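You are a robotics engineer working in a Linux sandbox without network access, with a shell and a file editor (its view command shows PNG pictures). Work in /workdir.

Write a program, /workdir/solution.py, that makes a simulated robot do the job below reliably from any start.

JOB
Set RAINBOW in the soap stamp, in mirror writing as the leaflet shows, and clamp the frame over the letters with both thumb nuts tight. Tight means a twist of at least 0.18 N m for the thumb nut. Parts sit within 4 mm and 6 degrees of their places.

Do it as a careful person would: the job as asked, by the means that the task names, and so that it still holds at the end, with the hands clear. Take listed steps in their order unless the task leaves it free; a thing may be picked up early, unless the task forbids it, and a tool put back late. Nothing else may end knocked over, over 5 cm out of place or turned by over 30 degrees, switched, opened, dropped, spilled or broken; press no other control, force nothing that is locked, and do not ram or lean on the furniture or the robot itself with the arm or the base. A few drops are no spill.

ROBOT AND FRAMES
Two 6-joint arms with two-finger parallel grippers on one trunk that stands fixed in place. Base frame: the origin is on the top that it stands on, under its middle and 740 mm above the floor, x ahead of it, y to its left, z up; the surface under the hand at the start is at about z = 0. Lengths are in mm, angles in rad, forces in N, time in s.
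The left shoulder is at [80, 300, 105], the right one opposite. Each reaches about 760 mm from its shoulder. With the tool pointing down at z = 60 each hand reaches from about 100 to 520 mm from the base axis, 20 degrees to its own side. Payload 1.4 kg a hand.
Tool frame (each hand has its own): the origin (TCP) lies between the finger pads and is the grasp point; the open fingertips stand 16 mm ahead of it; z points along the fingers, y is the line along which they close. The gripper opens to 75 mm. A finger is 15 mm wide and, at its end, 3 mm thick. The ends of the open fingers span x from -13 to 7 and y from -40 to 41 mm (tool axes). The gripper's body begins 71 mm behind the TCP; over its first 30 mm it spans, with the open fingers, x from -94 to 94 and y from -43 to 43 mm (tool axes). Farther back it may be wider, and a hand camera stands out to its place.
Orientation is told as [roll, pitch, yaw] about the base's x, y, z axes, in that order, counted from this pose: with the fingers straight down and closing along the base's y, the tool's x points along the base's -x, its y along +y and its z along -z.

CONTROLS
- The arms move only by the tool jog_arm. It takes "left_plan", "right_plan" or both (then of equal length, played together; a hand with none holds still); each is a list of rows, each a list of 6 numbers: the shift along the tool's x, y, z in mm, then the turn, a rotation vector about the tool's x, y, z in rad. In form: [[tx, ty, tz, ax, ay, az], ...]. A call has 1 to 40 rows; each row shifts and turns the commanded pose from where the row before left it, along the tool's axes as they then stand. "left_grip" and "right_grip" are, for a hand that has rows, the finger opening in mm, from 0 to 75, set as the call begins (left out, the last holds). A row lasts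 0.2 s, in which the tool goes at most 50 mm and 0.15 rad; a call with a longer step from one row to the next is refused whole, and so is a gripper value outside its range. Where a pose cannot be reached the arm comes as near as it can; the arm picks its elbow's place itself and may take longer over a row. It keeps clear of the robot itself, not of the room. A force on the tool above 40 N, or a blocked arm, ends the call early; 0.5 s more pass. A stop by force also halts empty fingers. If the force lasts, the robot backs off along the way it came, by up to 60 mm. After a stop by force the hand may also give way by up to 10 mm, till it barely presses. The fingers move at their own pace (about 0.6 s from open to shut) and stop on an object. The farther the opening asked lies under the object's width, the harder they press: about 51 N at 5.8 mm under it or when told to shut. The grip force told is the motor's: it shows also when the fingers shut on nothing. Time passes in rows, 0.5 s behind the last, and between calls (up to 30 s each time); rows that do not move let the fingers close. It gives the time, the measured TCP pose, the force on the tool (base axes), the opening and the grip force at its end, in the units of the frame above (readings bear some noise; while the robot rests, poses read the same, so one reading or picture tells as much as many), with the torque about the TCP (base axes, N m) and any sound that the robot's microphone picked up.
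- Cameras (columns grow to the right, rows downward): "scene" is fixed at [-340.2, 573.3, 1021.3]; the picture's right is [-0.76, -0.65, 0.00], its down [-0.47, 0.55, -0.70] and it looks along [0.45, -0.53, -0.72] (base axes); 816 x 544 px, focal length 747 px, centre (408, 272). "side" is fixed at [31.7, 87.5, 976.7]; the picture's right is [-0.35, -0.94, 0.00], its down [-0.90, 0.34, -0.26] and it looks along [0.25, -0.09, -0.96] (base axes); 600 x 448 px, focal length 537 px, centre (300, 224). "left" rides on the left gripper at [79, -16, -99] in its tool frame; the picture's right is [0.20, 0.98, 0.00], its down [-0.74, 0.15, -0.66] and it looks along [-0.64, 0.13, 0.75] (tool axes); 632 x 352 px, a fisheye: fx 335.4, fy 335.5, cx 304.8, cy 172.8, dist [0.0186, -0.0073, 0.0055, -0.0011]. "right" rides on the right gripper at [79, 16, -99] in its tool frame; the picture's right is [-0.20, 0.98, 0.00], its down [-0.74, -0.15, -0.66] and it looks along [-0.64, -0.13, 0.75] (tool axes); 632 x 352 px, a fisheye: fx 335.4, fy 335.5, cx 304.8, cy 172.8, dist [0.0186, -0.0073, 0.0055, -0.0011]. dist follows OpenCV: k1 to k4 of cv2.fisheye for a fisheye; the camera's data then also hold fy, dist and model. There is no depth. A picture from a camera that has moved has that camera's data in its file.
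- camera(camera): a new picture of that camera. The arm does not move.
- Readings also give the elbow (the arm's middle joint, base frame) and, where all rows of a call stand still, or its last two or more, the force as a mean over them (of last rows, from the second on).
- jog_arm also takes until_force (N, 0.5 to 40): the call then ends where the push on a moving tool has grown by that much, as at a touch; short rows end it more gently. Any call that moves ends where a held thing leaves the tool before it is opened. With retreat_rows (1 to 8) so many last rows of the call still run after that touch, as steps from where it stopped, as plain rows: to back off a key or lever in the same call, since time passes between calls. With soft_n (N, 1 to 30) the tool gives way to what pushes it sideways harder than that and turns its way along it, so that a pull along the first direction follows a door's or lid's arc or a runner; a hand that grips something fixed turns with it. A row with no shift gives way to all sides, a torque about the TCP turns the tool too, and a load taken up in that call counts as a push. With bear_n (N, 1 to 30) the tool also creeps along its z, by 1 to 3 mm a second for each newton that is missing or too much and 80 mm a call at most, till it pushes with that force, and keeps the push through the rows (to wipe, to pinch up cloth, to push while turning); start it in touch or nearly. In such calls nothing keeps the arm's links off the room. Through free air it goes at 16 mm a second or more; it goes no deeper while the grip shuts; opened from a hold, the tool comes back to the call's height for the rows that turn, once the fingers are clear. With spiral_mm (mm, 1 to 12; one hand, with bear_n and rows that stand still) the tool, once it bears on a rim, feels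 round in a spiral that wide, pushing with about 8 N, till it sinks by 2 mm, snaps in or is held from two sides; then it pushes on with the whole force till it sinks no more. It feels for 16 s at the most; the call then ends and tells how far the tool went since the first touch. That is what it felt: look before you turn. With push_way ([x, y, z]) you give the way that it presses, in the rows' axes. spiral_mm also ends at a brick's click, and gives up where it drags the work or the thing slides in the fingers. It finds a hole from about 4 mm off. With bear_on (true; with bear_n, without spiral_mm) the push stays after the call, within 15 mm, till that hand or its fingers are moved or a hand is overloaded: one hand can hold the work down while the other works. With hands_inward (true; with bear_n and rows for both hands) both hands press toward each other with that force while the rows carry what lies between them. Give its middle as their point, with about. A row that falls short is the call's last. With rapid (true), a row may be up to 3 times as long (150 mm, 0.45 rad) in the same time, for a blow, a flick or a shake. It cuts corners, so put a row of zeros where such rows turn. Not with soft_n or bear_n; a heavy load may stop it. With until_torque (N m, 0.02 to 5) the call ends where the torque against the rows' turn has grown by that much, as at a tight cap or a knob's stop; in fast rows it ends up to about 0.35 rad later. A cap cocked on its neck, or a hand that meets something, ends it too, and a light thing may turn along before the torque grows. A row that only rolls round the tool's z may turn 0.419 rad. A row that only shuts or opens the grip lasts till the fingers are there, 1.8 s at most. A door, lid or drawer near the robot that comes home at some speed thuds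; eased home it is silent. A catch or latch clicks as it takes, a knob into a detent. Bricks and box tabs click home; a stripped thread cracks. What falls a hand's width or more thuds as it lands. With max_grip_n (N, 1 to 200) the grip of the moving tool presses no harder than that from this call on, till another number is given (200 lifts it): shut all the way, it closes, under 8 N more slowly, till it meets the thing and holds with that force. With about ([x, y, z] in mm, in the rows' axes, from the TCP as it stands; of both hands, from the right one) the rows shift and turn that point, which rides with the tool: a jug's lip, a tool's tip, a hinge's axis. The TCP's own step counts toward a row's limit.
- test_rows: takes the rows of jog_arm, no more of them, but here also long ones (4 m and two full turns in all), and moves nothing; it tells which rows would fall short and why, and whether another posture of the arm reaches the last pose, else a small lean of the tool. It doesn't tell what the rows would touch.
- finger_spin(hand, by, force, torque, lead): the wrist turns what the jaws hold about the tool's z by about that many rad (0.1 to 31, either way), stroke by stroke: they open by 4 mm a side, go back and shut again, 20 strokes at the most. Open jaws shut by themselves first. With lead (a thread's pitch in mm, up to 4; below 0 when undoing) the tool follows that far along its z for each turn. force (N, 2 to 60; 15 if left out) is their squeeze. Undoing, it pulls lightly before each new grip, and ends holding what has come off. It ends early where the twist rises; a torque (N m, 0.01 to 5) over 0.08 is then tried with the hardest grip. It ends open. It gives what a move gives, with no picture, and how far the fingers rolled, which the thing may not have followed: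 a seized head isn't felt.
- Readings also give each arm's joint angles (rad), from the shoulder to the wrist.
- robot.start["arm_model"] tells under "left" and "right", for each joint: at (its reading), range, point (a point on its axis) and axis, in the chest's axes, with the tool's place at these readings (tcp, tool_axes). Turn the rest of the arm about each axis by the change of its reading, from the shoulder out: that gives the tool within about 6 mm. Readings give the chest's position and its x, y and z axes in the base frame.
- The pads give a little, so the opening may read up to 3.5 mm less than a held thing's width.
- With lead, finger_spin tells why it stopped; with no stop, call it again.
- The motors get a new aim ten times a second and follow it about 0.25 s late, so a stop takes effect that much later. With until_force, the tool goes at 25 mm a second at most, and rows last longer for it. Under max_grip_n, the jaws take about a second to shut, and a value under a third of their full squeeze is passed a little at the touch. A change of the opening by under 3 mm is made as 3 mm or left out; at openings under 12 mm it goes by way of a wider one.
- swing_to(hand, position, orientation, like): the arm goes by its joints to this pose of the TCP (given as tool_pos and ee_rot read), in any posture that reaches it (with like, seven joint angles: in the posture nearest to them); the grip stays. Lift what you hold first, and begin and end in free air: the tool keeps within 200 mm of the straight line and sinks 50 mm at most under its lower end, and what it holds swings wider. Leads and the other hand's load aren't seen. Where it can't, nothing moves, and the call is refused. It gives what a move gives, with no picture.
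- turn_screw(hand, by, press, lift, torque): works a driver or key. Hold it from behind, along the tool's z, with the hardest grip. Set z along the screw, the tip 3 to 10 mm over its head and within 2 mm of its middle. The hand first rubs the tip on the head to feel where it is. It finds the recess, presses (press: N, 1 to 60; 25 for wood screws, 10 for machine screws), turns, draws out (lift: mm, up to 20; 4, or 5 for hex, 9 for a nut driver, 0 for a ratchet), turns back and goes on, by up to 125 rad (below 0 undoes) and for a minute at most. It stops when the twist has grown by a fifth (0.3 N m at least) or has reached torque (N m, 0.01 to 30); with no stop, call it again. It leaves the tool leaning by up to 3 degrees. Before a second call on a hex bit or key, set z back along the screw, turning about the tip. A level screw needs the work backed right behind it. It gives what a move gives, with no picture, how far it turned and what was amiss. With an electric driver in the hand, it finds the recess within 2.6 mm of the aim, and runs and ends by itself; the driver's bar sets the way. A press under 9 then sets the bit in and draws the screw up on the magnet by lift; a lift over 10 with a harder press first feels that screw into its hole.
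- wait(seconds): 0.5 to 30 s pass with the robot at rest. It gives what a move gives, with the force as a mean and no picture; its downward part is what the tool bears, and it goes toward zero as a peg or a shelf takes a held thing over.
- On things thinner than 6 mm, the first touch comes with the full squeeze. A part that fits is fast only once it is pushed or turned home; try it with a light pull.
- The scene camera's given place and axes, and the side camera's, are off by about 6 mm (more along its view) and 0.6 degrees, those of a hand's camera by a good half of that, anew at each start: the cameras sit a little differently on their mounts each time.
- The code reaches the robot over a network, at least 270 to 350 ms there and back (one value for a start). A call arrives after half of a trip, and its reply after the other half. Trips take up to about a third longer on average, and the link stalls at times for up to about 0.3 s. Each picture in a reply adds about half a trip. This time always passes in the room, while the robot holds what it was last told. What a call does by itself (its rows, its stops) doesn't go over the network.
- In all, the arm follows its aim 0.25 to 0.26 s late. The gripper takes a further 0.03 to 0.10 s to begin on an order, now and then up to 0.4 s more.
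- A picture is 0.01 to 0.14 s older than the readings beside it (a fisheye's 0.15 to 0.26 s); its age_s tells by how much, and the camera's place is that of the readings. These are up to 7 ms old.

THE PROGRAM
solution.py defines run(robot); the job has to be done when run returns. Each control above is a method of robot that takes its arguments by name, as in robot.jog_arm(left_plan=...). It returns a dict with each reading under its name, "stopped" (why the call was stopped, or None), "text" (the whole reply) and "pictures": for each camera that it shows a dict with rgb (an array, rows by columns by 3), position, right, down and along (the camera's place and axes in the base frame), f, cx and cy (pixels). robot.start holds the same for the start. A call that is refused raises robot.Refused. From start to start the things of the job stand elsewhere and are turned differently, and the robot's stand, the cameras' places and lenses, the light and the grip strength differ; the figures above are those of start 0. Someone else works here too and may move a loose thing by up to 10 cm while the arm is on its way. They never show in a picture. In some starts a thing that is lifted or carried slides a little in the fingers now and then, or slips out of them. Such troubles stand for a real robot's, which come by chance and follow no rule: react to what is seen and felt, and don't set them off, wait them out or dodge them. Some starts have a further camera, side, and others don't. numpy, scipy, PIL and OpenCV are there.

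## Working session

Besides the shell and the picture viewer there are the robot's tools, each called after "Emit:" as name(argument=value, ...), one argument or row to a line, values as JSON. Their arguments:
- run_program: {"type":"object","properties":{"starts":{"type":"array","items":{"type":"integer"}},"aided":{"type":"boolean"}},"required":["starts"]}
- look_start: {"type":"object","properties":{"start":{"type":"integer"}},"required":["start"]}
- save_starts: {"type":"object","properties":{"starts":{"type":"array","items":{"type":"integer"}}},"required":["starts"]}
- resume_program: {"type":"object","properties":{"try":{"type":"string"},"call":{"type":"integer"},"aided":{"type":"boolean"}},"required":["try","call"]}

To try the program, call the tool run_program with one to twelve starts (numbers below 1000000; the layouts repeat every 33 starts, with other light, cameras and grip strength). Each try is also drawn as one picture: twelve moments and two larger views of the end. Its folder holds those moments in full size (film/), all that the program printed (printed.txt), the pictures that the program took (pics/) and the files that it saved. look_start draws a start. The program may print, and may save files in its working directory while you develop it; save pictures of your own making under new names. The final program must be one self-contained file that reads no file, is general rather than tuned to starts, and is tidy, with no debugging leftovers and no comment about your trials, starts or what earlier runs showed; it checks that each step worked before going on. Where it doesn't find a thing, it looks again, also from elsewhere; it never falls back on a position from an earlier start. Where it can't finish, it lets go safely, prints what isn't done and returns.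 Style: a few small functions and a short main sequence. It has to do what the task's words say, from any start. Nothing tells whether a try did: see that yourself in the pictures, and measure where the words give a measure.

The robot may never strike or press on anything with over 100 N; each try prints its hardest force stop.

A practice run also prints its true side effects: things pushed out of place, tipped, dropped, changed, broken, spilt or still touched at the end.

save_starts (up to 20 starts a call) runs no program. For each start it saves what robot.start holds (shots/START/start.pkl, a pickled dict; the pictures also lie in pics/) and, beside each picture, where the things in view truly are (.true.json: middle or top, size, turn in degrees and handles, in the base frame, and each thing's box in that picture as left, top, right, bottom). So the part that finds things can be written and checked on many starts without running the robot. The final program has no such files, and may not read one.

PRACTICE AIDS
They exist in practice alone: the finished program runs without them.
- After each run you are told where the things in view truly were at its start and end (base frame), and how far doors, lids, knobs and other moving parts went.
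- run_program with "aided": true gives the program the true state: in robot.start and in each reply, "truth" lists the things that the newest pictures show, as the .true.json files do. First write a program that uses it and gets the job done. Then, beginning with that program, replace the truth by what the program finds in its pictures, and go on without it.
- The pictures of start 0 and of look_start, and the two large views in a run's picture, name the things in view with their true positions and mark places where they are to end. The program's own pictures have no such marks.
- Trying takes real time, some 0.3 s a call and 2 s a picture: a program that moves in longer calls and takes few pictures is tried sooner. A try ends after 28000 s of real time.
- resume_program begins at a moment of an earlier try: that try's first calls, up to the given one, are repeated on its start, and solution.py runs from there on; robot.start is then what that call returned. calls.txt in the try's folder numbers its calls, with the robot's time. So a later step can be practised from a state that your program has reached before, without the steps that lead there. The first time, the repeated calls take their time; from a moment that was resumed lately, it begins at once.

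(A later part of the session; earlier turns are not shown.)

```bash
cd /workdir; cat src/c_view.py src/d_arm.py
```

```text
# ---------------------------------------------------------------- pictures

def hue(rgb):
    r, g, b = np.moveaxis(rgb / (rgb.sum(-1, keepdims=True) + 6), -1, 0)
    return np.stack([(r - g) / 2 ** 0.5, (r + g - 2 * b) / 6 ** 0.5], -1)


def ramp(value, start, end):
    return np.clip((value - start) / (end - start), 0, 1)


def colour_maps(rgb, cast):
    """For each of COLOURS, how well each pixel fits it. The wooden top, of about the hue `cast`, is the white balance."""
    rgb = cv2.GaussianBlur(rgb, (0, 0), 0.6)
    glare = ramp(rgb[..., 0], 238, 248) * ramp(rgb[..., 1] - rgb[..., 2], 20, 35)
    wood = np.float32((norm(hue(rgb) - cast, axis=-1) < 0.04) & (rgb.sum(-1) > 110))[..., None]
    mean = ((rgb * wood).sum((0, 1)) + 1000 * WOOD) / (wood.sum() + 1000)
    top = (cv2.blur(rgb * wood, (91, 91)) + 0.05 * mean) / (cv2.blur(wood, (91, 91))[..., None] + 0.05)
    tint, light = hue(rgb * WOOD / mean), rgb.sum(-1) / top.sum(-1)
    centres = dict(HUES, wood=hue(top * WOOD / mean))
    far = np.array([((tint - np.float32(centre)) ** 2).sum(-1) for centre in centres.values()])
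    maps = np.exp((far.min(0) - far) / 0.0015)
    maps = dict(zip(HUES, maps / maps.sum(0)))
    maps["yellow"], maps["brass"] = (np.maximum(maps[one] + 0.6 * maps[other], glare)
                                     for one, other in (("yellow", "brass"), ("brass", "yellow")))
    pale = maps["wood"] * ramp(light, 1.5, 1.9)
    maps["wood"] = maps["wood"] - pale
    maps["white"] = cv2.morphologyEx(maps["grey"] * ramp(light, 0.7, 1.1) + pale, cv2.MORPH_CLOSE, np.ones((3, 3)))
    maps["black"] = (maps["grey"] + maps["wood"] * ramp(light, 0.5, 0.35)) * ramp(light, 1.15, 0.85)
    maps["beech"] = maps["wood"] * ramp(light, 1.05, 1.2)
    return np.float32(list(maps.values()))


CONTRASTS = np.float32([(0.58, 0.58, 0.58), (1.4, -1.4, 0), (0.8, 0.8, -1.6)]).T


def line_maps(rgb):
    """For each of eight directions, how near each pixel is to a clear edge that runs that way (0 to 1)."""
    level = cv2.GaussianBlur(rgb, (0, 0), 0.9) @ CONTRASTS
    down, right = np.gradient(level, axis=(0, 1)) / np.sqrt(level[..., :1].clip(0) + 30)
    doubled = ((down - 1j * right) ** 2).sum(-1)
    strength, maps = np.minimum(np.sqrt(abs(doubled)) * 1.2, 1) ** 2, []
    for angle in np.arange(8) * np.pi / 4:
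        near = np.float32(strength * np.exp(3 * np.cos(np.angle(doubled) - angle) - 3))
        for _ in range(8):
            near = np.maximum(near, 0.75 * cv2.dilate(near, None))
        maps.append(cv2.GaussianBlur(near, (0, 0), 1))
    return np.array(maps)


def camera_pose(picture):
    axes = np.transpose([picture["right"], picture["down"], picture["along"]])
    return pose(picture["position"], Rotation.from_matrix(axes).as_rotvec())


class View:
    """A fisheye picture. place(x) is the camera's pose for the estimator's state x."""

    def __init__(self, picture, place, cast):
        self.rgb, self.place = np.float32(picture["rgb"]), place
        self.focal = np.array([picture["f"], picture["fy"]])
        self.centre, self.bend = np.array([picture["cx"], picture["cy"]]), picture["dist"]
        self.maps, self.lines = colour_maps(self.rgb, cast), line_maps(self.rgb)
        self.bare = self.maps[COLOURS.index("wood")].copy()
        self.dull = self.maps[[COLOURS.index(name) for name in ("wood", "grey", "white")]].sum(0).clip(0, 1)
        self.rays = self.pixel_rays()
        self.free = np.pad(np.full(np.subtract(self.rays.shape[:2], 2), 1e4, np.float32), 1)
        self.layers, self.seen = {}, set()
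        self.focus(None)

    def stretch(self, angle):
        return angle * np.polyval([*self.bend[::-1], 1], angle ** 2)

    def project(self, points):
        off = np.hypot(points[..., :1], points[..., 1:2]) + 1e-9
        return points[..., :2] * (self.stretch(np.arctan2(off, points[..., 2:])) / off) * self.focal + self.centre

    def pixel_rays(self):
        """The line of sight of every second pixel."""
        flat = (np.stack(np.indices(self.rgb.shape[:2])[::-1, ::2, ::2], -1) + 0.5 - self.centre) / self.focal
        angles = np.linspace(0, 1.5, 400)
        angle = np.interp(norm(flat, axis=-1, keepdims=True), self.stretch(angles), angles)
        return np.float32(np.concatenate([unit(flat) * np.sin(angle), np.cos(angle)], -1))

    def pixels(self, points):
        """Rows and columns of points in the camera's frame, and whether nothing known hides them."""
        at = (self.project(points) + 0.5).astype(int)
        row, column = at[..., 1].clip(0, self.rgb.shape[0] - 1), at[..., 0].clip(0, self.rgb.shape[1] - 1)
        return row, column, np.einsum("...i,...i", points, points) < self.near[row // 2, column // 2] ** 2

    def sample(self, at):
        flat = np.float32(at).reshape(len(at), -1, 2)
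        return cv2.remap(self.rgb, flat, None, cv2.INTER_LINEAR).reshape(at.shape[:-1] + (3,))

    def draw(self, key, shape, place, margin):
        """Notes how far away a shape, grown by the margin, stands in each pixel."""
        layer = self.layers[key] = self.free.copy()
        for part, solid in zip(shape.parts, shape.solids):
            corners = carry(place, part)
            middle = corners.mean(0)
            sine = (norm(corners - middle, axis=1).max() + 2 * margin) / norm(middle)
            cone = self.rays @ unit(middle) > (np.sqrt(1 - sine ** 2) if sine < 1 else -1)
            hit = first_hit(solid @ inv(place) - (0, 0, 0, margin), np.zeros(3), self.rays[cone])
            layer[cone] = np.minimum(layer[cone], hit)

    def focus(self, key, shaded=False):
        """From now on, everything drawn but this counts as hiding what lies behind it.
        In the hand's shade, pale faces may look like wood."""
        self.shade = 0.85 * shaded
        self.near = np.min([self.free] + [layer for other, layer in self.layers.items() if other is not key], 0)


def first_hit(solid, eye, rays):
    """After how many of its lengths each ray from the eye enters a convex solid; inf if never."""
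    rate = rays @ solid[:, :3].T + 1e-12
    cross = -(solid[:, :3] @ eye + solid[:, 3]) / rate
    enter, leave = np.where(rate < 0, cross, 0).max(1), np.where(rate > 0, cross, np.inf).min(1)
    return np.where(enter < leave, enter, np.inf)


def faces(eye, points, normals):
    return eye @ normals.T - (points * normals).sum(1)


def match(view, shape, poses):
    """For poses in the camera's frame: how well the shape's colours fill its outline and stop there (-1 to 1),
    and the share of it that is in sight."""
    eye = inv(poses)[:, :3, 3]
    points, normals = np.swapaxes(shape.skin, 0, 1)
    facing = faces(eye, points, normals).clip(0)
    row, column, clear = view.pixels(carry(poses, points))
    seen = facing * clear
    fill = np.maximum(view.maps[shape.paint, row, column], shape.pale * view.shade * view.dull[row, column])
    inside = (seen * fill).sum(1) / (seen.sum(1) + 1e-6)
    points, _, left, right = np.swapaxes(shape.outline, 0, 1)
    row, column, clear = view.pixels(carry(poses, points + (left + right) * shape.step * 0.5))
    brink = clear * (faces(eye, points, left) * faces(eye, points, right) < 0)
    outside = (brink * view.maps[COLOURS.index(shape.colour), row, column]).sum(1) / (brink.sum(1) + 1)
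    return inside - outside, seen.sum(1) / (facing.sum(1) + 1e-6)


def showing(edges, eye):
    """Which edges face the eye; blunt ones show only as part of the outline."""
    points, _, left, right = np.swapaxes(edges, 0, 1)
    one, other = faces(eye, points, left) > 0, faces(eye, points, right) > 0
    return np.where((left * right).sum(1) > 0.6, one != other, one | other)


def merit(view, shape, poses):
    """How well both the colours and the edges of a shape fit at these poses in the camera's frame."""
    fit, share = match(view, shape, poses)
    edges = shape.edges[::1 + len(shape.edges) // 160]
    points = carry(poses, edges[:, 0])
    way = view.project(carry(poses, edges[:, 0] + edges[:, 1])) - view.project(points)
    slant = np.round(np.arctan2(way[..., 1], way[..., 0]) * 8 / np.pi).astype(int) % 8
    row, column, clear = view.pixels(points)
    shown = clear * showing(edges, inv(poses)[:, :3, 3])
    return (fit + (shown * view.lines[slant, row, column]).sum(1) / (shown.sum(1) + 5)) * share ** 0.25 / 2


def climb(view, shape, poses, vary, to_camera=np.eye(4), rounds=11, count=90):
    """The best fitting pose near the given ones, and its worth; vary(poses, random numbers) makes new ones."""
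    for i in range(rounds + 1):
        worth = merit(view, shape, to_camera @ poses)
        best = poses[np.argsort(-worth)[:6]]
        poses = np.vstack([best, vary(best[np.arange(count) % len(best)], RANDOM.normal(0, 0.76 ** i, (count, 6)))])
    return best[0], worth.max()


def nudge(poses, six, shape):
    """Shifts poses and turns them about the shape's middle, in the axes that they are given in."""
    middles = carry(poses, shape.middle[None])[..., 0, :]
    return pose(middles + six[..., :3], six[..., 3:]) @ pose(-middles) @ poses


def resting(shape, spots, count):
    """Random resting poses with the shape's middle over one of the spots; it stands upright in many."""
    rests = shape.rests[RANDOM.integers(-2, len(shape.rests), count).clip(0)]
    turns = np.outer(RANDOM.uniform(-np.pi, np.pi, count), Z)
    centred = pose(-carry(rests, shape.middle[None])[:, 0] * (1, 1, 0)) @ rests
    return pose(spots[RANDOM.integers(len(spots), size=count)], turns) @ centred


def leaning(view, to_camera, shape, place):
    """The best fitting pose of a shape that is tilted out of a resting pose, and its worth."""
    def vary(poses, six):
        poses = nudge(poses, six * (2, 2, 2, 0.15, 0.15, 0.15), shape)
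        return shape.grounded(poses, shape.bottom(poses).clip(0, shape.bottom(place)))

    tilted, worth = climb(view, shape, place[None], vary, to_camera, 14)
    return tilted, (worth - 0.06) * (tilted[2, :3] @ place[2, :3] < 0.985)


def search(view, camera, shape, spots):
    """The best fitting poses of a shape over the given spots of the top, with their worth. A block may also lean."""
    to_camera, found, tilted = inv(camera), [], []
    shows = cv2.blur(view.maps[COLOURS.index(shape.colour)], (int(shape.step * 3),) * 2) > 0.4
    shows &= cv2.blur(view.bare, (int(shape.radius + 60),) * 2) > 0.15
    row, column, clear = view.pixels(carry(to_camera, spots + Z * shape.middle[2]))
    spots = spots[shows[row, column] & clear]
    if len(spots) < 3:
        return found
    poses = resting(shape, spots, 500 * int(np.clip(len(spots) / 20, 3, 12)))
    fit, share = np.hstack([match(view, shape, to_camera @ some) for some in np.split(poses, len(poses) // 500)])
    worth = fit * np.sqrt(share)
    poses = poses[np.argsort(-worth)][:(worth > 0.25).sum()]
    steps = shape.step * np.array([1, 1, 0, 0, 0, 1.5 / shape.radius])
    while len(poses) and len(found) < 6:
        middles, upright = carry(poses, shape.middle[None])[:, 0], poses[:, 2, 2] > 0.9
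        close = (norm(middles - middles[0], axis=1) < max(25, shape.radius * 0.4)) & (upright == upright[0])
        place, worth = climb(view, shape, poses[close][:200], lambda m, six: nudge(m, six * steps, shape), to_camera)
        found.append((place, worth))
        if len(shape.rests) > 1 and worth > (0.42 if upright[0] else 0.48):
            tilted.append(leaning(view, to_camera, shape, place))
        poses = poses[~close]
    return sorted(found + tilted, key=lambda item: -item[1])


def visible_edges(view, shape, place, height):
    """Points and tangents of the edges that show with the shape at this place in the camera's frame.
    height(points) tells how far its points lie over the top, which hides the lowest edges."""
    eye = inv(place)[:3, 3]
    points, tangents = shape.edges[:, 0], shape.edges[:, 1]
    keep = showing(shape.edges, eye) & (height(points) > 2.5) & view.pixels(carry(place, points))[2]
    for solid in shape.solids:
        keep &= first_hit(solid + (0, 0, 0, 0.8), eye, points - eye) > 1
    return points[keep], tangents[keep]


def edge_offsets(view, at, across, reach):
    """How far from each pixel, along its normal, the nearest clear edge lies, and how strong it is."""
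    offsets = np.arange(-reach - 1.5, reach + 1.6, 0.5)
    along = np.multiply.outer([-1.2, 0, 1.2], across[:, ::-1] * (1, -1))
    strips = view.sample(at[:, None, None] + offsets[:, None, None] * across[:, None, None] + along.swapaxes(0, 1)[:, None])
    level = strips.mean(2) @ CONTRASTS
    slope = level[:, 3:-1] - level[:, 1:-3] + (level[:, 4:] - level[:, :-4]) / 2
    strength = norm(slope, axis=-1) / np.sqrt(level[:, 2:-2, 0] + 30)
    before, here, after, offsets = strength[:, :-2], strength[:, 1:-1], strength[:, 2:], offsets[3:-3]
    peak = here * ((here >= before) & (here > after))
    best = np.arange(len(at)), (np.minimum(peak, 3 + peak / 5) * np.exp(-(offsets / reach) ** 2)).argmax(1)
    fine = (before - after)[best] / ((before + after - 2 * here)[best] - 1e-9)
    return offsets[best[1]] + fine.clip(-1, 1) / 4, peak[best]


def edge_terms(view, shape, place, points, tangents, reach):
    """The normal equations for the twist that lays these edge points on the picture's edges, and the share
    of them that lie on one. Rounded edges make the shape's size, and so its distance, uncertain."""
    at = view.project(carry(place, points))
    across = unit(view.project(carry(place, points + tangents * 0.1)) - at)[:, ::-1] * (-1, 1)
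    offset, strength = edge_offsets(view, at, across, reach)
    rate = ((view.project(carry(place @ twist(np.eye(6) * 1e-3), points)) - at) * across).sum(-1) * 1e3
    weight = (strength / 2 - 0.3).clip(0, 1) / (1 + (3 * offset / reach) ** 2)
    weight *= 2 * min(1, 40 / (weight.sum() + 1e-9))
    farther = place[:3, 3] @ place[:3, :3] @ rate[:3] * shape.rounding ** 2 / 3.5
    unexplained = np.eye(len(at)) - np.outer(farther, weight * farther) / (1 + weight @ farther ** 2)
    offset = unexplained @ offset
    return rate * weight @ unexplained @ rate.T, rate @ (weight * offset), np.mean((strength > 1) & (abs(offset) < 0.9))


RANDOM = np.random.default_rng(0)


# ---------------------------------------------------------------- belief and arms

class Trouble(Exception):
    """A step did not work out. The cost is how many attempts that counts for."""
    cost = 1


class Blocked(Trouble):
    """The robot's own body is in the way; nothing has moved."""
    cost = 0.2


class Lost(Trouble):
    """A thing was searched for in vain."""
    cost = 5


class Belief:
    """One Gaussian over all that is not known exactly (a Kalman filter), in parts of six numbers."""

    def __init__(self):
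        self.x, self.cov = np.zeros(0), np.zeros((0, 0))

    def add(self, sigma, mean=0):
        self.x, self.cov = np.pad(self.x, (0, 6)), np.pad(self.cov, (0, 6))
        part = slice(len(self.x) - 6, len(self.x))
        self.reset(part, sigma)
        self.x[part] = mean
        return part

    def reset(self, part, sigma, keep=0.0):
        self.x[part] *= keep
        self.cov[part] *= keep
        self.cov[:, part] *= keep
        self.cov[part, part] += (1 - keep ** 2) * np.diag(np.square(sigma))

    def loosen(self, part, sigma):
        self.cov[part, part] += np.diag(np.square(sigma))

    def linearise(self, place, x):
        places = place(x + np.eye(len(x) + 1, len(x)) * 1e-4)
        return places[-1], untwist(inv(places[-1]) @ places[:-1]).T * 1e4

    def weigh(self, x, rate, firmness, pull):
        """The state and covariance after a measurement with these normal equations, linearised at x,
        and how surprising it is."""
        spread = rate @ self.cov @ rate.T
        mix = inv(np.eye(6) + firmness @ spread)
        push, gain = mix @ (pull + firmness @ rate @ (x - self.x)), self.cov @ rate.T
        cov = self.cov - gain @ mix @ firmness @ gain.T
        return self.x + gain @ push, (cov + cov.T) / 2, push @ spread @ push


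FRICTION = np.array([9, 19, 18, 19, 20, 16]) * 1e-3    # how far each joint trails its aim
BACKLASH = np.array([3.5, 1.7, 0, 2.6, 2.6, 1.7]) * 1e-3
SAG = np.array([0, 2, 1, 0, 0, 0]) * 1e-3
JITTER = np.array([1.3, 1.3, 1.3, 2, 2, 2]) * 1e-3


class Arm:
    """Moves an arm by its true pose: the readings, corrected by errors that the belief learns from pictures."""

    def __init__(self, robot, side, belief):
        self.robot, self.side, self.belief = robot, side, belief
        self.sign = 1 if side == "right" else -1
        self.mirror = np.array([self.sign, 1, 1, 1, self.sign, self.sign])
        self.base = pose((60, -300 * self.sign, 105))
        self.offsets = belief.add(np.array([0.5, 0.7, 0.9, 3, 2.5, 3.5]) * DEG, np.array([0, 0.4, 0.3, 0, 0, 0]) * DEG)
        self.footing = belief.add([1.5, 2, 2.5, 0.008, 0.01, 0.004], [-2, 0, 4, 0, -DEG, 0])
        self.lens = belief.add([2.5, 2.5, 4.5, 0.005, 0.005, 0.005])
        self.jitter = belief.add(JITTER)
        self.aim, self.adrift, self.held, self.casts = None, True, None, []
        self.band, self.sag, self.short = FRICTION + BACKLASH, SAG, 0
        self.read(robot.start)
        self.first, self.mount = self.q, inv(self.base @ forward(self.q)) @ camera_pose(robot.start["pictures"][side])

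    def read(self, reply):
        self.reply, self.opening = reply, reply[self.side + "_opening"]
        turned = Rotation.from_euler("xyz", reply[self.side + "_ee_rot"]).as_rotvec()
        self.locate(pose(reply[self.side + "_tool_pos"], turned) @ DOWN)

    def locate(self, reading):
        q = inverse(inv(self.base) @ reading)
        self.aim = q if self.aim is None else self.aim
        self.q = q - BACKLASH * np.tanh((self.aim - q) / 0.006)

    def origin(self, x):
        """The arm's own frame. Whatever the joints' offsets, the tool starts near where it is read."""
        read, shifted = (forward(self.first + offsets)[..., :3, 3] for offsets in (0, x[..., self.offsets]))
        return self.base @ pose(read) @ twist(x[..., self.footing]) @ pose(-shifted)

    def tool(self, q=None, x=None):
        q, x = self.q if q is None else q, self.belief.x if x is None else x
        return self.origin(x) @ forward(q + x[..., self.offsets] + x[..., self.jitter])

    def pose(self, x=None):
        return self.tool(x=x)

    def solve(self, places):
        x = self.belief.x
        return inverse(inv(self.origin(x)) @ places) - x[self.offsets] - x[self.jitter]

    def leeway(self, q):
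        """How far joint angles stay within their limits, with room for the aim to lead them."""
        return np.minimum(q - LOW, HIGH - q).min(-1) - 0.05

    def outward(self, place):
        """The level direction from the arm's foot to a pose."""
        return unit((place - self.base)[:3, 3] * (1, 1, 0))

    def raised(self, places, heights):
        """Joint angles for poses lifted straight up; the tool leans outward where the wrist needs that."""
        places = pose(np.multiply.outer(heights, Z)) @ places
        for _ in range(10):
            q = self.solve(places)
            over = np.maximum(q[..., 3] - HIGH[3] + 0.05, 0)[..., None]
            if over.max() < 0.005:
                break
            lean = np.stack([np.sin(q[..., 0]), -np.cos(q[..., 0]), 0 * q[..., 0]], -1) * np.minimum(over * 0.4, 0.15)
            places = pose(places[..., :3, 3], lean) @ pose(-places[..., :3, 3]) @ places
        return q

    def rows(self, aims):
        """Rows for jog_arm that lead through these joint aims. Each makes up for the rounding of the one before."""
        aims = np.vstack([self.aim, aims])
        counts = np.ceil(abs(np.diff(aims, axis=0)) @ (0.55, 0.55, 0.5, 0.3, 0.25, 0.1) / 0.045
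                         + 1e-6).clip(np.ceil(abs(np.diff(aims, axis=0)).sum(1) / 0.145))
        places = forward(np.vstack([aims[:1]] + [np.linspace(a, b, int(n) + 1)[1:] for a, b, n in zip(aims, aims[1:], counts)]))
        rows, sent = [], places[0]
        for place in places[1:]:
            rows.append([round(float(value), 1 if i < 3 else 4) for i, value in enumerate(untwist(inv(sent) @ place))])
            sent = sent @ twist(np.array(rows[-1]))
        self.aim = inverse(sent)
        return rows

    def play(self, aims, rest=2, grip=None, **options):
        aims = np.clip(aims, LOW + 0.003, HIGH - 0.003)
        rows = self.rows(aims) + [[0] * 6] * rest
        if grip is not None:
            options[self.side + "_grip"] = float(np.clip(grip, 0, 75))
        for i in range(0, len(rows), 40):
            try:
                reply = self.robot.jog_arm(**{self.side + "_plan": rows[i:i + 40]}, **options)
            except self.robot.Refused as refusal:
                reply = dict(self.robot.wait(seconds=0.5), stopped=refusal)
            if reply["stopped"] or "short by" in reply["text"]:
                self.resume(reply)
                raise Trouble(f"the {self.side} arm was stopped: {reply['stopped'] or 'out of reach'}")
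        self.read(reply)

    def resume(self, reply):
        """Takes up a reply after which the arm's aim is known only roughly."""
        self.aim, self.adrift, self.short = None, True, 0
        self.read(reply)

    def realign(self):
        """In free air: sets the aim to a known value again."""
        q, s = np.clip(self.q, LOW + 0.03, HIGH - 0.03), self.sign
        place = self.base @ forward(q)
        with suppress(self.robot.Refused):
            reply = self.robot.swing_to(hand=self.side, position=place[:3, 3].tolist(),
                                        orientation=Rotation.from_matrix((place @ DOWN)[:3, :3]).as_euler("xyz").tolist(),
                                        like=[s * q[0], q[1], 0, q[2], q[3], np.pi / 2 + s * q[4], s * q[5]])
            self.aim, self.adrift = q, False
            self.read(reply)

    def leading(self, path):
        """The aims that lead the joints along a path: each is ahead of it by the joint's friction."""
        lead, aims = self.aim + self.sag - self.q, []
        for before, q in zip(np.vstack([self.q, path]), path):
            lead = np.clip(lead + 15 * (q - before), -self.band, self.band)
            aims.append(q + lead - self.sag)
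        return np.clip(aims, LOW + 0.003, HIGH - 0.003)

    def manages(self, path):
        """Asks the robot whether the arm can follow a joint path without meeting the robot itself."""
        aims = self.leading(path)[::-1][::len(path) // 40 + 1][::-1]
        places = forward(np.vstack([self.aim, aims]))
        rows = untwist(inv(places[:-1]) @ places[1:]).round(4).tolist()
        with suppress(self.robot.Refused):
            return "short" not in self.robot.test_rows(**{self.side + "_plan": rows})["text"]

    def follow(self, path, **options):
        moving = abs(path[-1] - self.q) > 0.01
        self.play(self.leading(path), **options)
        self.short = (path[-1] - self.q).clip(-0.015, 0.015) * moving

    def learn(self):
        """After a move through free air: corrects the joints' sag and friction by how far each fell short."""
        self.band = self.band + 0.075 * self.short * np.sign(self.aim + self.sag - self.q)
        self.sag, self.short = self.sag - 0.25 * self.short, 0

    def glide(self, *places, step=4, **options):
        """Moves the tool in straight lines through the poses, about step mm a row."""
        ways = [between(a, b, 1 + int(norm(untwist(inv(a) @ b) * (1, 1, 1, 60, 60, 60)) / step))
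                for a, b in zip((self.tool(), *places), places)]
        self.follow(self.raised(np.vstack(ways), 0), **options)

    def settle(self, place):
        """In free air: corrects each joint's aim, by way of its friction, until the tool rests at a pose."""
        goal = self.raised(place, 0)
        self.learn()
        for _ in range(4):
            miss, lead = goal - self.q, self.aim + self.sag - self.q
            if alike(self.tool(), self.tool(goal), 0.8, 0.008):
                break
            lead = np.sign(miss) * np.maximum(np.sign(miss) * lead, 0.9 * self.band)
            self.play([np.where(abs(miss) > 0.0015, self.q + 0.8 * miss + lead - self.sag, self.aim)])

    def grip(self, opening, force=200):
        """Sets the fingers; the arm stops pressing on anything."""
        self.follow([self.q], rest=9, grip=opening, max_grip_n=force)

    def view(self):
        picture = self.robot.camera(camera=self.side)["pictures"][self.side]
        self.locate(camera_pose(picture) @ inv(self.mount))
        self.belief.reset(self.jitter, JITTER, keep=0.6)
        self.casts.append(np.median(hue(np.float32(picture["rgb"][:120])), axis=(0, 1)))
        q = self.q
        return View(picture, lambda x: self.tool(q, x) @ self.mount @ twist(x[..., self.lens]), np.median(self.casts, axis=0))
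```

```bash
cd /workdir; cat src/e_world.py src/f_plan.py
```

```text
# ---------------------------------------------------------------- things and looking

STROKES = dict(    # the letters that have a right way up, seen from above; a face spans -10 to 10 both ways
    R=[(6, -7), (6, 6), (3, 7), (-2, 7), (-5, 5), (-5, 2), (-2, 0), (6, -0.5), (-1, -0.5), (-5.5, -7)],
    A=[(-6, -6.5), (0, 6.5), (6, -6.5), (4.3, -2.7), (-4.3, -2.7)],
    B=[(6, 0.6), (-3, 0.6), (-5, 3.5), (-3, 6.5), (4, 7), (6, 5.5), (6, -5.5), (3, -7), (-3, -6.7), (-6, -3.5), (-3, 0.6)],
    W=[(-7, 6.3), (-3.6, -6.5), (0, 2.5), (3.6, -6.5), (7, 6.3)])
LOOSE, FLAT = np.array([40, 40, 2, 0.08, 0.08, 0.5]), np.array([40, 40, 0.3, 0.003, 0.003, 0.5])
IN_HAND = np.array([1.2, 0.3, 1.2, 0.01, 0.03, 0.01])
STANDING = np.array([3, 3, 1, 0.006, 0.006, 0.12])
SEATS = dict(letter=([2.5, 3, 0.2, 0.004, 0.06, 0.06], [6, 2, 2, 0.1, 0.2, 0.2]),
             black=([1.5, 1.5, 4, 0.04, 0.03, 0.01], [2.5, 2.5, 2.5, 0.08, 0.03, 0.05]),
             brass=([1.5, 1.5, 2, 0.02, 0.02, 0], [3, 3, 3, 0.2, 0.2, 4]))
SHIFT = np.array([40, 40, 0, 0, 0, 1])
WOBBLE = np.array([1, 1, 1, 0.1, 0.1, 0.05])
FARTHEST = np.array([14, 14, 14, 0.3, 0.3, 0.3])
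PROVEN = 0.66    # a thing that has fitted this well is no longer searched for
TOPPLED = 0.09    # what a block that lies or leans counts for less, since other things of its colour look like that
HALF_TURN = turn(Z, np.pi)


class Thing:
    """Something on the top or in a hand. It is `sure` while the pictures show it where it is thought to be."""

    def __init__(self, name, shape, belief, sigma=LOOSE):
        self.name, self.shape, self.belief, self.sigma = name, shape, belief, sigma
        self.part = belief.add(sigma)
        self.anchor, self.holder, self.sure, self.worth, self.upright = None, None, False, 0, 0
        self.grasp = None

    def put(self, anchor, sigma, holder=None):
        self.anchor, self.holder = anchor, holder
        self.belief.reset(self.part, sigma)

    def local(self, x=None):
        return nudge(self.anchor, (self.belief.x if x is None else x)[..., self.part], self.shape)

    def pose(self, x=None):
        return self.holder.pose(x) @ self.local(x) if self.holder else self.local(x)

    def middle(self):
        return carry(self.pose(), self.shape.middle[None])[0]

    def toppled(self):
        return self.anchor is not None and self.pose()[2, 2] < 0.97

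    def doubtful(self):
        return not self.sure or not self.holder and self.worth < (0.55 if self.shape is not STAMP else 0)


def track(view, thing, least=0.45, shaded=False):
    """Fits a thing near where it is thought to be and updates the belief.
    Tells whether it is there, or None if too little of it is in sight."""
    belief, shape = thing.belief, thing.shape
    relative = lambda x: inv(view.place(x)) @ thing.pose(x)
    x = belief.x
    place, rate = belief.linearise(relative, x)
    view.focus(thing, shaded)
    if match(view, shape, place[None])[1] < 0.15:
        return None
    root = np.linalg.cholesky(inv(inv(rate @ belief.cov @ rate.T + np.eye(6) * 1e-9) + np.diag(FARTHEST ** -2)))
    guesses = place @ twist(RANDOM.normal(size=(400, 6)) @ root.T * np.linspace(0, 1.6, 400)[:, None])
    found, _ = climb(view, shape, guesses, lambda m, six: m @ twist(six @ root.T * 0.6))
    coarse = np.diag(np.repeat([1, shape.radius ** 2 / 9], 3))
    for reach in (0, 0, 3.5, 3, 2, 2):
        if reach:
            points, tangents = visible_edges(view, shape, place, lambda p: carry(thing.pose(x), p)[:, 2])
            if len(points) < 20:
                return None
            firmness, pull, support = edge_terms(view, shape, place, points, tangents, reach)
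        else:
            firmness, pull = coarse, coarse @ untwist(inv(place) @ found)
        x, cov, surprise = belief.weigh(x, rate, firmness, pull)
        place, rate = belief.linearise(relative, x)
    (fit,), (share,) = match(view, shape, place[None])
    note("track", view, thing, place, points, least, fit=fit, share=share, support=support, surprise=surprise)
    if fit < 0.3 or support < least or surprise > 30:
        return False if share > 0.5 else None
    belief.x, belief.cov = x, cov
    worth = merit(view, shape, place[None])[0] - TOPPLED * thing.toppled()
    thing.worth = max(thing.worth - 0.03 * share * (thing.worth < PROVEN), worth)
    return True


def read_letter(view, block):
    """Gathers evidence on which way up a block's letter stands, and turns its pose round if need be."""
    place = inv(view.place(block.belief.x)) @ block.pose()
    face = grid(np.linspace(-8, 8, 13), np.linspace(-8.5, 8.5, 17))
    points = np.c_[face * (LETTERS[block.name][1] / 20, 1), np.full(len(face), TALL)]
    points = carry(place, points + grid((-0.8, 0, 0.8), (-0.8, 0, 0.8), [0])[:, None])
    if unit(place[:3, 3]) @ place[:3, 2] > -0.3 or view.pixels(points)[2].mean() < 0.95:
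        return
    strokes = np.array(STROKES[block.name])
    ink = np.linspace(strokes[:-1], strokes[1:], 12).reshape(-1, 2)
    drawn = np.exp(-norm((face[:, None] - ink) * (1, 1.4), axis=-1).min(1) ** 2 / 5)
    likeness = np.corrcoef(-view.sample(view.project(points)).sum(-1), [drawn, drawn[::-1]])[:-2, -2:].max(0)
    block.upright += (likeness[0] - likeness[1]) * (200 / norm(place[:3, 3])) ** 2
    note("letter", view, block, place, upright=block.upright)
    if block.upright < 0:
        block.anchor, block.upright = block.anchor @ HALF_TURN, -block.upright


class World:
    def __init__(self, robot):
        self.robot, self.belief = robot, Belief()
        self.arms = [Arm(robot, side, self.belief) for side in ("right", "left")]
        make = lambda name, shape, sigma=LOOSE: Thing(name, shape, self.belief, sigma)
        self.stamp, self.rack = make("stamp", STAMP, FLAT), make("rack", RACK, FLAT * (1, 1, 5, 5, 5, 1))
        self.frame = make("frame", FRAME, LOOSE * (1, 1, 0.5, 0.15, 0.15, 1))
        self.blocks = [make(letter, block_shape(*LETTERS[letter])) for letter in LETTERS]
        self.nuts = [make(f"nut {i}", NUT, LOOSE * (1, 1, 0.5, 0.25, 0.25, 0)) for i in (1, 2)]
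        self.things = [self.stamp, self.frame, *self.blocks, *self.nuts, self.rack]
        for arm in self.arms:
            arm.jaws = make("fingers", fingers(75))
            arm.jaws.put(np.eye(4), [0.1, 0.1, 0.1, 0, 0, 0], arm)
        self.own = [(TRUNK, pose(-30 * X))] + [(FOOT, pose(arm.base[:3, 3] * (1, 1, 0))) for arm in self.arms]
        self.spots = np.stack(np.meshgrid(np.arange(-60, 640, 4.0), np.arange(-680, 680, 4), 0, indexing="ij"), -1)[:, :, 0]
        self.votes, self.room = np.zeros(self.spots.shape[:2]), np.full(self.spots.shape[:2], 40.0)

    def standing(self):
        return [thing for thing in self.things if thing.anchor is not None and thing.holder not in self.arms]

    def draw(self, view, things):
        to_camera = inv(view.place(self.belief.x))
        for thing in things:
            view.layers.pop(thing, None)
            if not thing.doubtful():
                view.draw(thing, thing.shape, to_camera @ thing.pose(), -3 if thing is self.frame and not thing.holder else 1)

    def look(self, arm, *wanted):
        """Takes a picture with a hand camera, updates all that it shows and searches it for what is missing.
        Returns the view; its `seen` holds the things that were recognised."""
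        view = arm.view()
        for thing in (thing for thing in wanted if thing.holder is not self.stamp):
            self.belief.loosen(thing.part, IN_HAND if thing.holder in self.arms else np.minimum(thing.sigma, SHIFT / thing.shape.radius))
        for block in (block for block in self.blocks if block.toppled() and not block.holder):
            self.belief.loosen(block.part, WOBBLE)
        if not arm.jaws.sure and arm.opening > 74:
            arm.jaws.sure = track(view, arm.jaws)
        for i, (shape, place) in enumerate(self.own + [(fingers(round(arm.opening)), arm.tool()), (PALM, arm.tool())]):
            view.draw(i, shape, inv(view.place(self.belief.x)) @ place, 1.2)
        self.draw(view, self.things)
        for thing in sorted(self.things, key=lambda thing: (not thing.sure, not thing.holder in self.arms, thing.shape.radius < 60)):
            there = None
            near = thing.sure and not thing.holder and norm(thing.middle() - view.place(self.belief.x)[:3, 3]) < 320
            if near or thing in wanted and (thing.sure or thing is self.stamp and thing.anchor is not None):
                there = track(view, thing, shaded=thing in wanted)
            if there is False and thing is not self.stamp and not thing.holder:
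                thing.sure, thing.worth = False, 0
            if thing.worth < PROVEN and not thing.holder and self.seek(view, thing):
                there = True
            thing.sure |= bool(there)
            self.draw(view, [thing] * (there is not None))
            if there:
                view.seen.add(thing)
                if thing.name in STROKES:
                    read_letter(view, thing)
        note("look", view, self, arm, wanted, view.seen)
        return view

    def seek(self, view, thing):
        """Searches the top near a camera for a thing."""
        camera, spots = view.place(self.belief.x), self.spots.reshape(-1, 3)
        spots = spots[norm(spots - camera[:3, 3], axis=1) < 380]
        for base, top in ((self.stamp, DECK - 2), (self.rack, 11), (self.frame, 7.5)):
            if base.sure and thing not in (self.stamp, self.rack, base) and base.holder not in self.arms:
                local = carry(inv(base.pose()), spots) * (1, 1, 0) + Z
                spots[depth(base.shape.solids[0], local) < 0, 2] = base.pose()[2, 3].clip(0) + top
        before = thing.anchor, self.belief.x.copy(), self.belief.cov.copy()
        view.focus(thing)
        for place, worth in search(view, camera, thing.shape, spots):
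            note("lead", thing, place, worth)
            worth -= TOPPLED * (place[2, 2] < 0.97)
            if worth > max(0.45, thing.worth + 0.03) and match(view, thing.shape, (inv(camera) @ place)[None])[1] > 0.7:
                thing.put(place if place[0, 1] >= 0 else place @ HALF_TURN, thing.sigma)
                if track(view, thing, 0.6):
                    thing.upright = 0
                    return True
                thing.anchor, self.belief.x, self.belief.cov = before[0], before[1].copy(), before[2].copy()
        return False

    def chart(self, views):
        """Maps how far each spot of the top is from clutter, which is wherever the pictures do not show it bare."""
        for view in views:
            self.draw(view, self.things)
            view.focus(None)
            row, column, clear = view.pixels(carry(inv(view.place(self.belief.x)), self.spots))
            self.votes += clear * (view.bare[row, column] - 0.4)
        for thing in self.standing():
            local = carry(inv(thing.pose()), self.spots + Z * thing.middle()[2])
            self.votes[depth(thing.shape.solids[0], local) < (18 if thing is self.stamp else 8)] = 9
        for shape, place in self.own:
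            self.votes[depth(shape.solids[0], carry(inv(place), self.spots + Z)) < 8] = 9
        clutter = ndimage.binary_opening(self.votes < 0, np.ones((3, 3)))
        self.room = 4 * (ndimage.distance_transform_edt(~clutter) - ndimage.distance_transform_edt(clutter))
        note("chart", self, len(views))


# ---------------------------------------------------------------- moving clear of things

HOME = np.array([0, -0.1, 1.7, 1.3, 0, 0])
FOLDED = np.array([-0.9, -0.15, 1.8, 1.3, 0, 0])
CRAMPED = 2.35    # with the elbow bent farther, the hand comes close to the arm's own foot
NEAR, FAR = (-0.4, 1.95, 1.45, 0), (0.1, 1.55, 1.3, 0)
SWEEP = np.array([(0.6, *FAR, 1.5), (0.6, *FAR, 0), (1.0, *FAR, -0.8), (1.2, *FAR, 0.8), (1.5, *NEAR, 1.5), (1.4, *NEAR, 0),
                  (0.8, *NEAR, -0.8), (0, *NEAR, -1.5), (-0.2, *NEAR, 0.8), (-0.8, *NEAR, 0.4), (-0.3, *FAR, 0)])


def gaps(world, points, skip=()):
    """How far each set of points (the last axis but one) stays from everything that stands on the top.
    Clutter counts as 55 mm high, and broad clutter as a steep slope."""
    cells = ((points[..., :2] - world.spots[0, 0, :2]) / 4).round().astype(int).clip(0, np.subtract(world.room.shape, 1))
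    room, height = world.room[cells[..., 0], cells[..., 1]], points[..., 2]
    out = np.maximum(room, np.minimum(height - 55, (height + 2 * room) / 2.3)).min(-1).clip(None, 40)
    low, high = points[..., :2].min((0, 1), initial=1e3), points[..., :2].max((0, 1), initial=-1e3)
    for shape, place in world.own + [(thing.shape, thing.pose()) for thing in world.standing() if thing not in skip]:
        if np.any(abs(place[:2, 3] - (low + high) / 2) > (high - low) / 2 + shape.radius + 40):
            continue
        local = carry(inv(place), points)
        near = (abs(local - shape.middle) < np.ptp(shape.corners, axis=0) / 2 + 40).all(-1)
        gap = np.full(near.shape, 40.0)
        gap[near] = np.min([depth(solid, local[near]) for solid in shape.solids], 0)
        out = np.minimum(out, gap.min(-1) - 6 * (shape in (TRUNK, FOOT)))
    return out


def clearance(world, arm, q, opening, load=None, skip=()):
    """The least room around the hand, and the points `load` that it carries, at each set of joint angles."""
    points = hand_points(2 * round(opening / 2))
    placed = carry(arm.tool(q), points if load is None else np.vstack([points, load]))
    return np.minimum(gaps(world, placed, skip), placed[..., :len(points), 2][..., points[:, 2] < 0].min(-1))


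def load_points(arm):
    return carry(arm.held.local(), arm.held.shape.outline[:, 0]) if arm.held else None


def rise(arm, q, height):
    """The joint path straight up until the tool is at least this high. Close to the arm's foot, its upper
    part slants outward."""
    place = arm.tool(q)
    climb = max(height - place[2, 3], 0)
    lifts = np.linspace(0, climb, 1 + int(np.ceil(climb / 10)))
    slant = (lifts - max(60 - place[2, 3], 0)).clip(0) * 0.7 * (q[2] > CRAMPED)
    return arm.raised(pose(np.outer(slant, arm.outward(place))) @ place, lifts)


def recover(arm):
    """After a stop: takes the hand into free air, upward or else backward, and sets its aim anew."""
    try:
        arm.follow(rise(arm, arm.q, 95))
    except Trouble:
        with suppress(Trouble):
            arm.glide(arm.tool() @ pose(-50 * Z))
    arm.realign()


def routes(world, arm, goal, opening):
    """The clearest of a few joint paths to the goal: up, across (if need be drawn in) and down."""
    options = []
    for drawn_in in (False, True):
        for height in (0, 80, 110, 140):
            up, down = rise(arm, arm.q, height), rise(arm, goal, height)[::-1]
            stops = [up[-1]] + [(up[-1] + down[0]) / 2 * (0.8, 0, 0, 0, 0, 1) + HOME] * drawn_in + [down[0]]
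            across = np.vstack([np.linspace(a, b, 2 + int(abs(b - a).sum() / 0.14))[1:] for a, b in zip(stops, stops[1:])])
            path = np.vstack([up, across, down])
            room = clearance(world, arm, path, opening, load_points(arm))
            low = carry(arm.tool(across), hand_points(0) if not arm.held else load_points(arm))[..., 2].min()
            worth = min(room[len(up):len(up) + len(across)].min(), low - 20, room.min() + 15, 15)
            options.append((worth - 100 * (arm.leeway(path[1:]).min() < -0.02), path[1:]))
            if options[-1][0] >= 15:
                yield path[1:]
    options.sort(key=lambda option: (-option[0], len(option[1])))
    yield from (path for worth, path in options if min(options[0][0] - 2, 4) < worth < 15)


def travel(world, arm, goal, opening=None, onward=()):
    """Takes an arm to the goal's joint angles, if it can go on from there through the poses `onward`.
    The other arm is folded away first."""
    for other in world.arms:
        if other is not arm and unfolded(other) and abs(goal - folded(arm)).max() > 0:
            travel(world, other, folded(other))
    if arm.adrift:
        recover(arm)
    for path in routes(world, arm, goal, max(arm.opening, opening or 0)):
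        if arm.manages(np.vstack([path, *(arm.raised(place, 0) for place in onward)])):
            arm.follow(path, grip=opening, rest=3)
            return arm.learn()
    raise Blocked(f"the robot is in the way of its {arm.side} arm")


def folded(arm):
    return FOLDED * arm.mirror


def unfolded(arm):
    return abs(arm.q - folded(arm)).max() > 0.1


def viewpoints(world, thing, arms):
    """Ways (arm, joint angles) to look at a thing from over it, the most convenient first."""
    yaw, height = grid(np.arange(0, 360, 20) * DEG, (85, 115)).T
    options = []
    for arm in arms:
        q = arm.raised(pose(thing.middle() * (1, 1, 0), np.outer(yaw, Z)) @ DOWN, height)
        worth = np.minimum(clearance(world, arm, q, 60), 25) - 3 * abs(q[:, 5]) - abs(q - arm.q).max(1) + height / 30
        worth += 20 * (arm.tool(q)[:, 2, 2] ** 2 - 1) - norm(thing.middle() - arm.base[:3, 3]) / 60
        options += [(w, arm, angles) for w, angles, ok in zip(worth, q, arm.leeway(q) > 0) if ok and w > -15]
    return [option[1:] for option in sorted(options, key=lambda option: -option[0])]


def inspect(world, thing, arms, tries=3):
    """Looks at a thing from over where it is thought to be, from other sides if that fails."""
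    used = []
    for arm, q in viewpoints(world, thing, arms):
        if len(used) < tries and all(arm is not other or abs(q[5] - roll) > 0.9 for other, roll in used):
            with suppress(Blocked):
                travel(world, arm, q, 60)
                used.append((arm, q[5]))
                view = world.look(arm, thing)
                world.chart([view])
                if thing in view.seen and not thing.doubtful():
                    return True
    return False


def sweep(world, arm, until=None):
    """Looks over an arm's half of the top. The many views of the same things also calibrate the arm."""
    views = []
    for q in SWEEP * arm.mirror + RANDOM.normal(0, 0.1 * bool(until), SWEEP.shape) * (1, 0, 0, 0, 0, 3):
        if until and not until.doubtful():
            break
        with suppress(Blocked):
            travel(world, arm, q, 14 if arm.jaws.sure else 75)
            views.append(world.look(arm))
            del views[-1].maps, views[-1].lines
    world.chart(views)


def find(world, thing):
    """Makes sure where a thing is: looks where it was last, then all over the top."""
    if thing.doubtful() and thing.anchor is not None:
        inspect(world, thing, world.arms)
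    for arm in world.arms * 2:
        if thing.doubtful():
            sweep(world, arm, thing)
    if not thing.sure:
        raise Lost(f"{thing.name} is nowhere to be seen")


def fold(world):
    for arm in world.arms * 2:
        with suppress(Trouble):
            if unfolded(arm):
                travel(world, arm, folded(arm))
```

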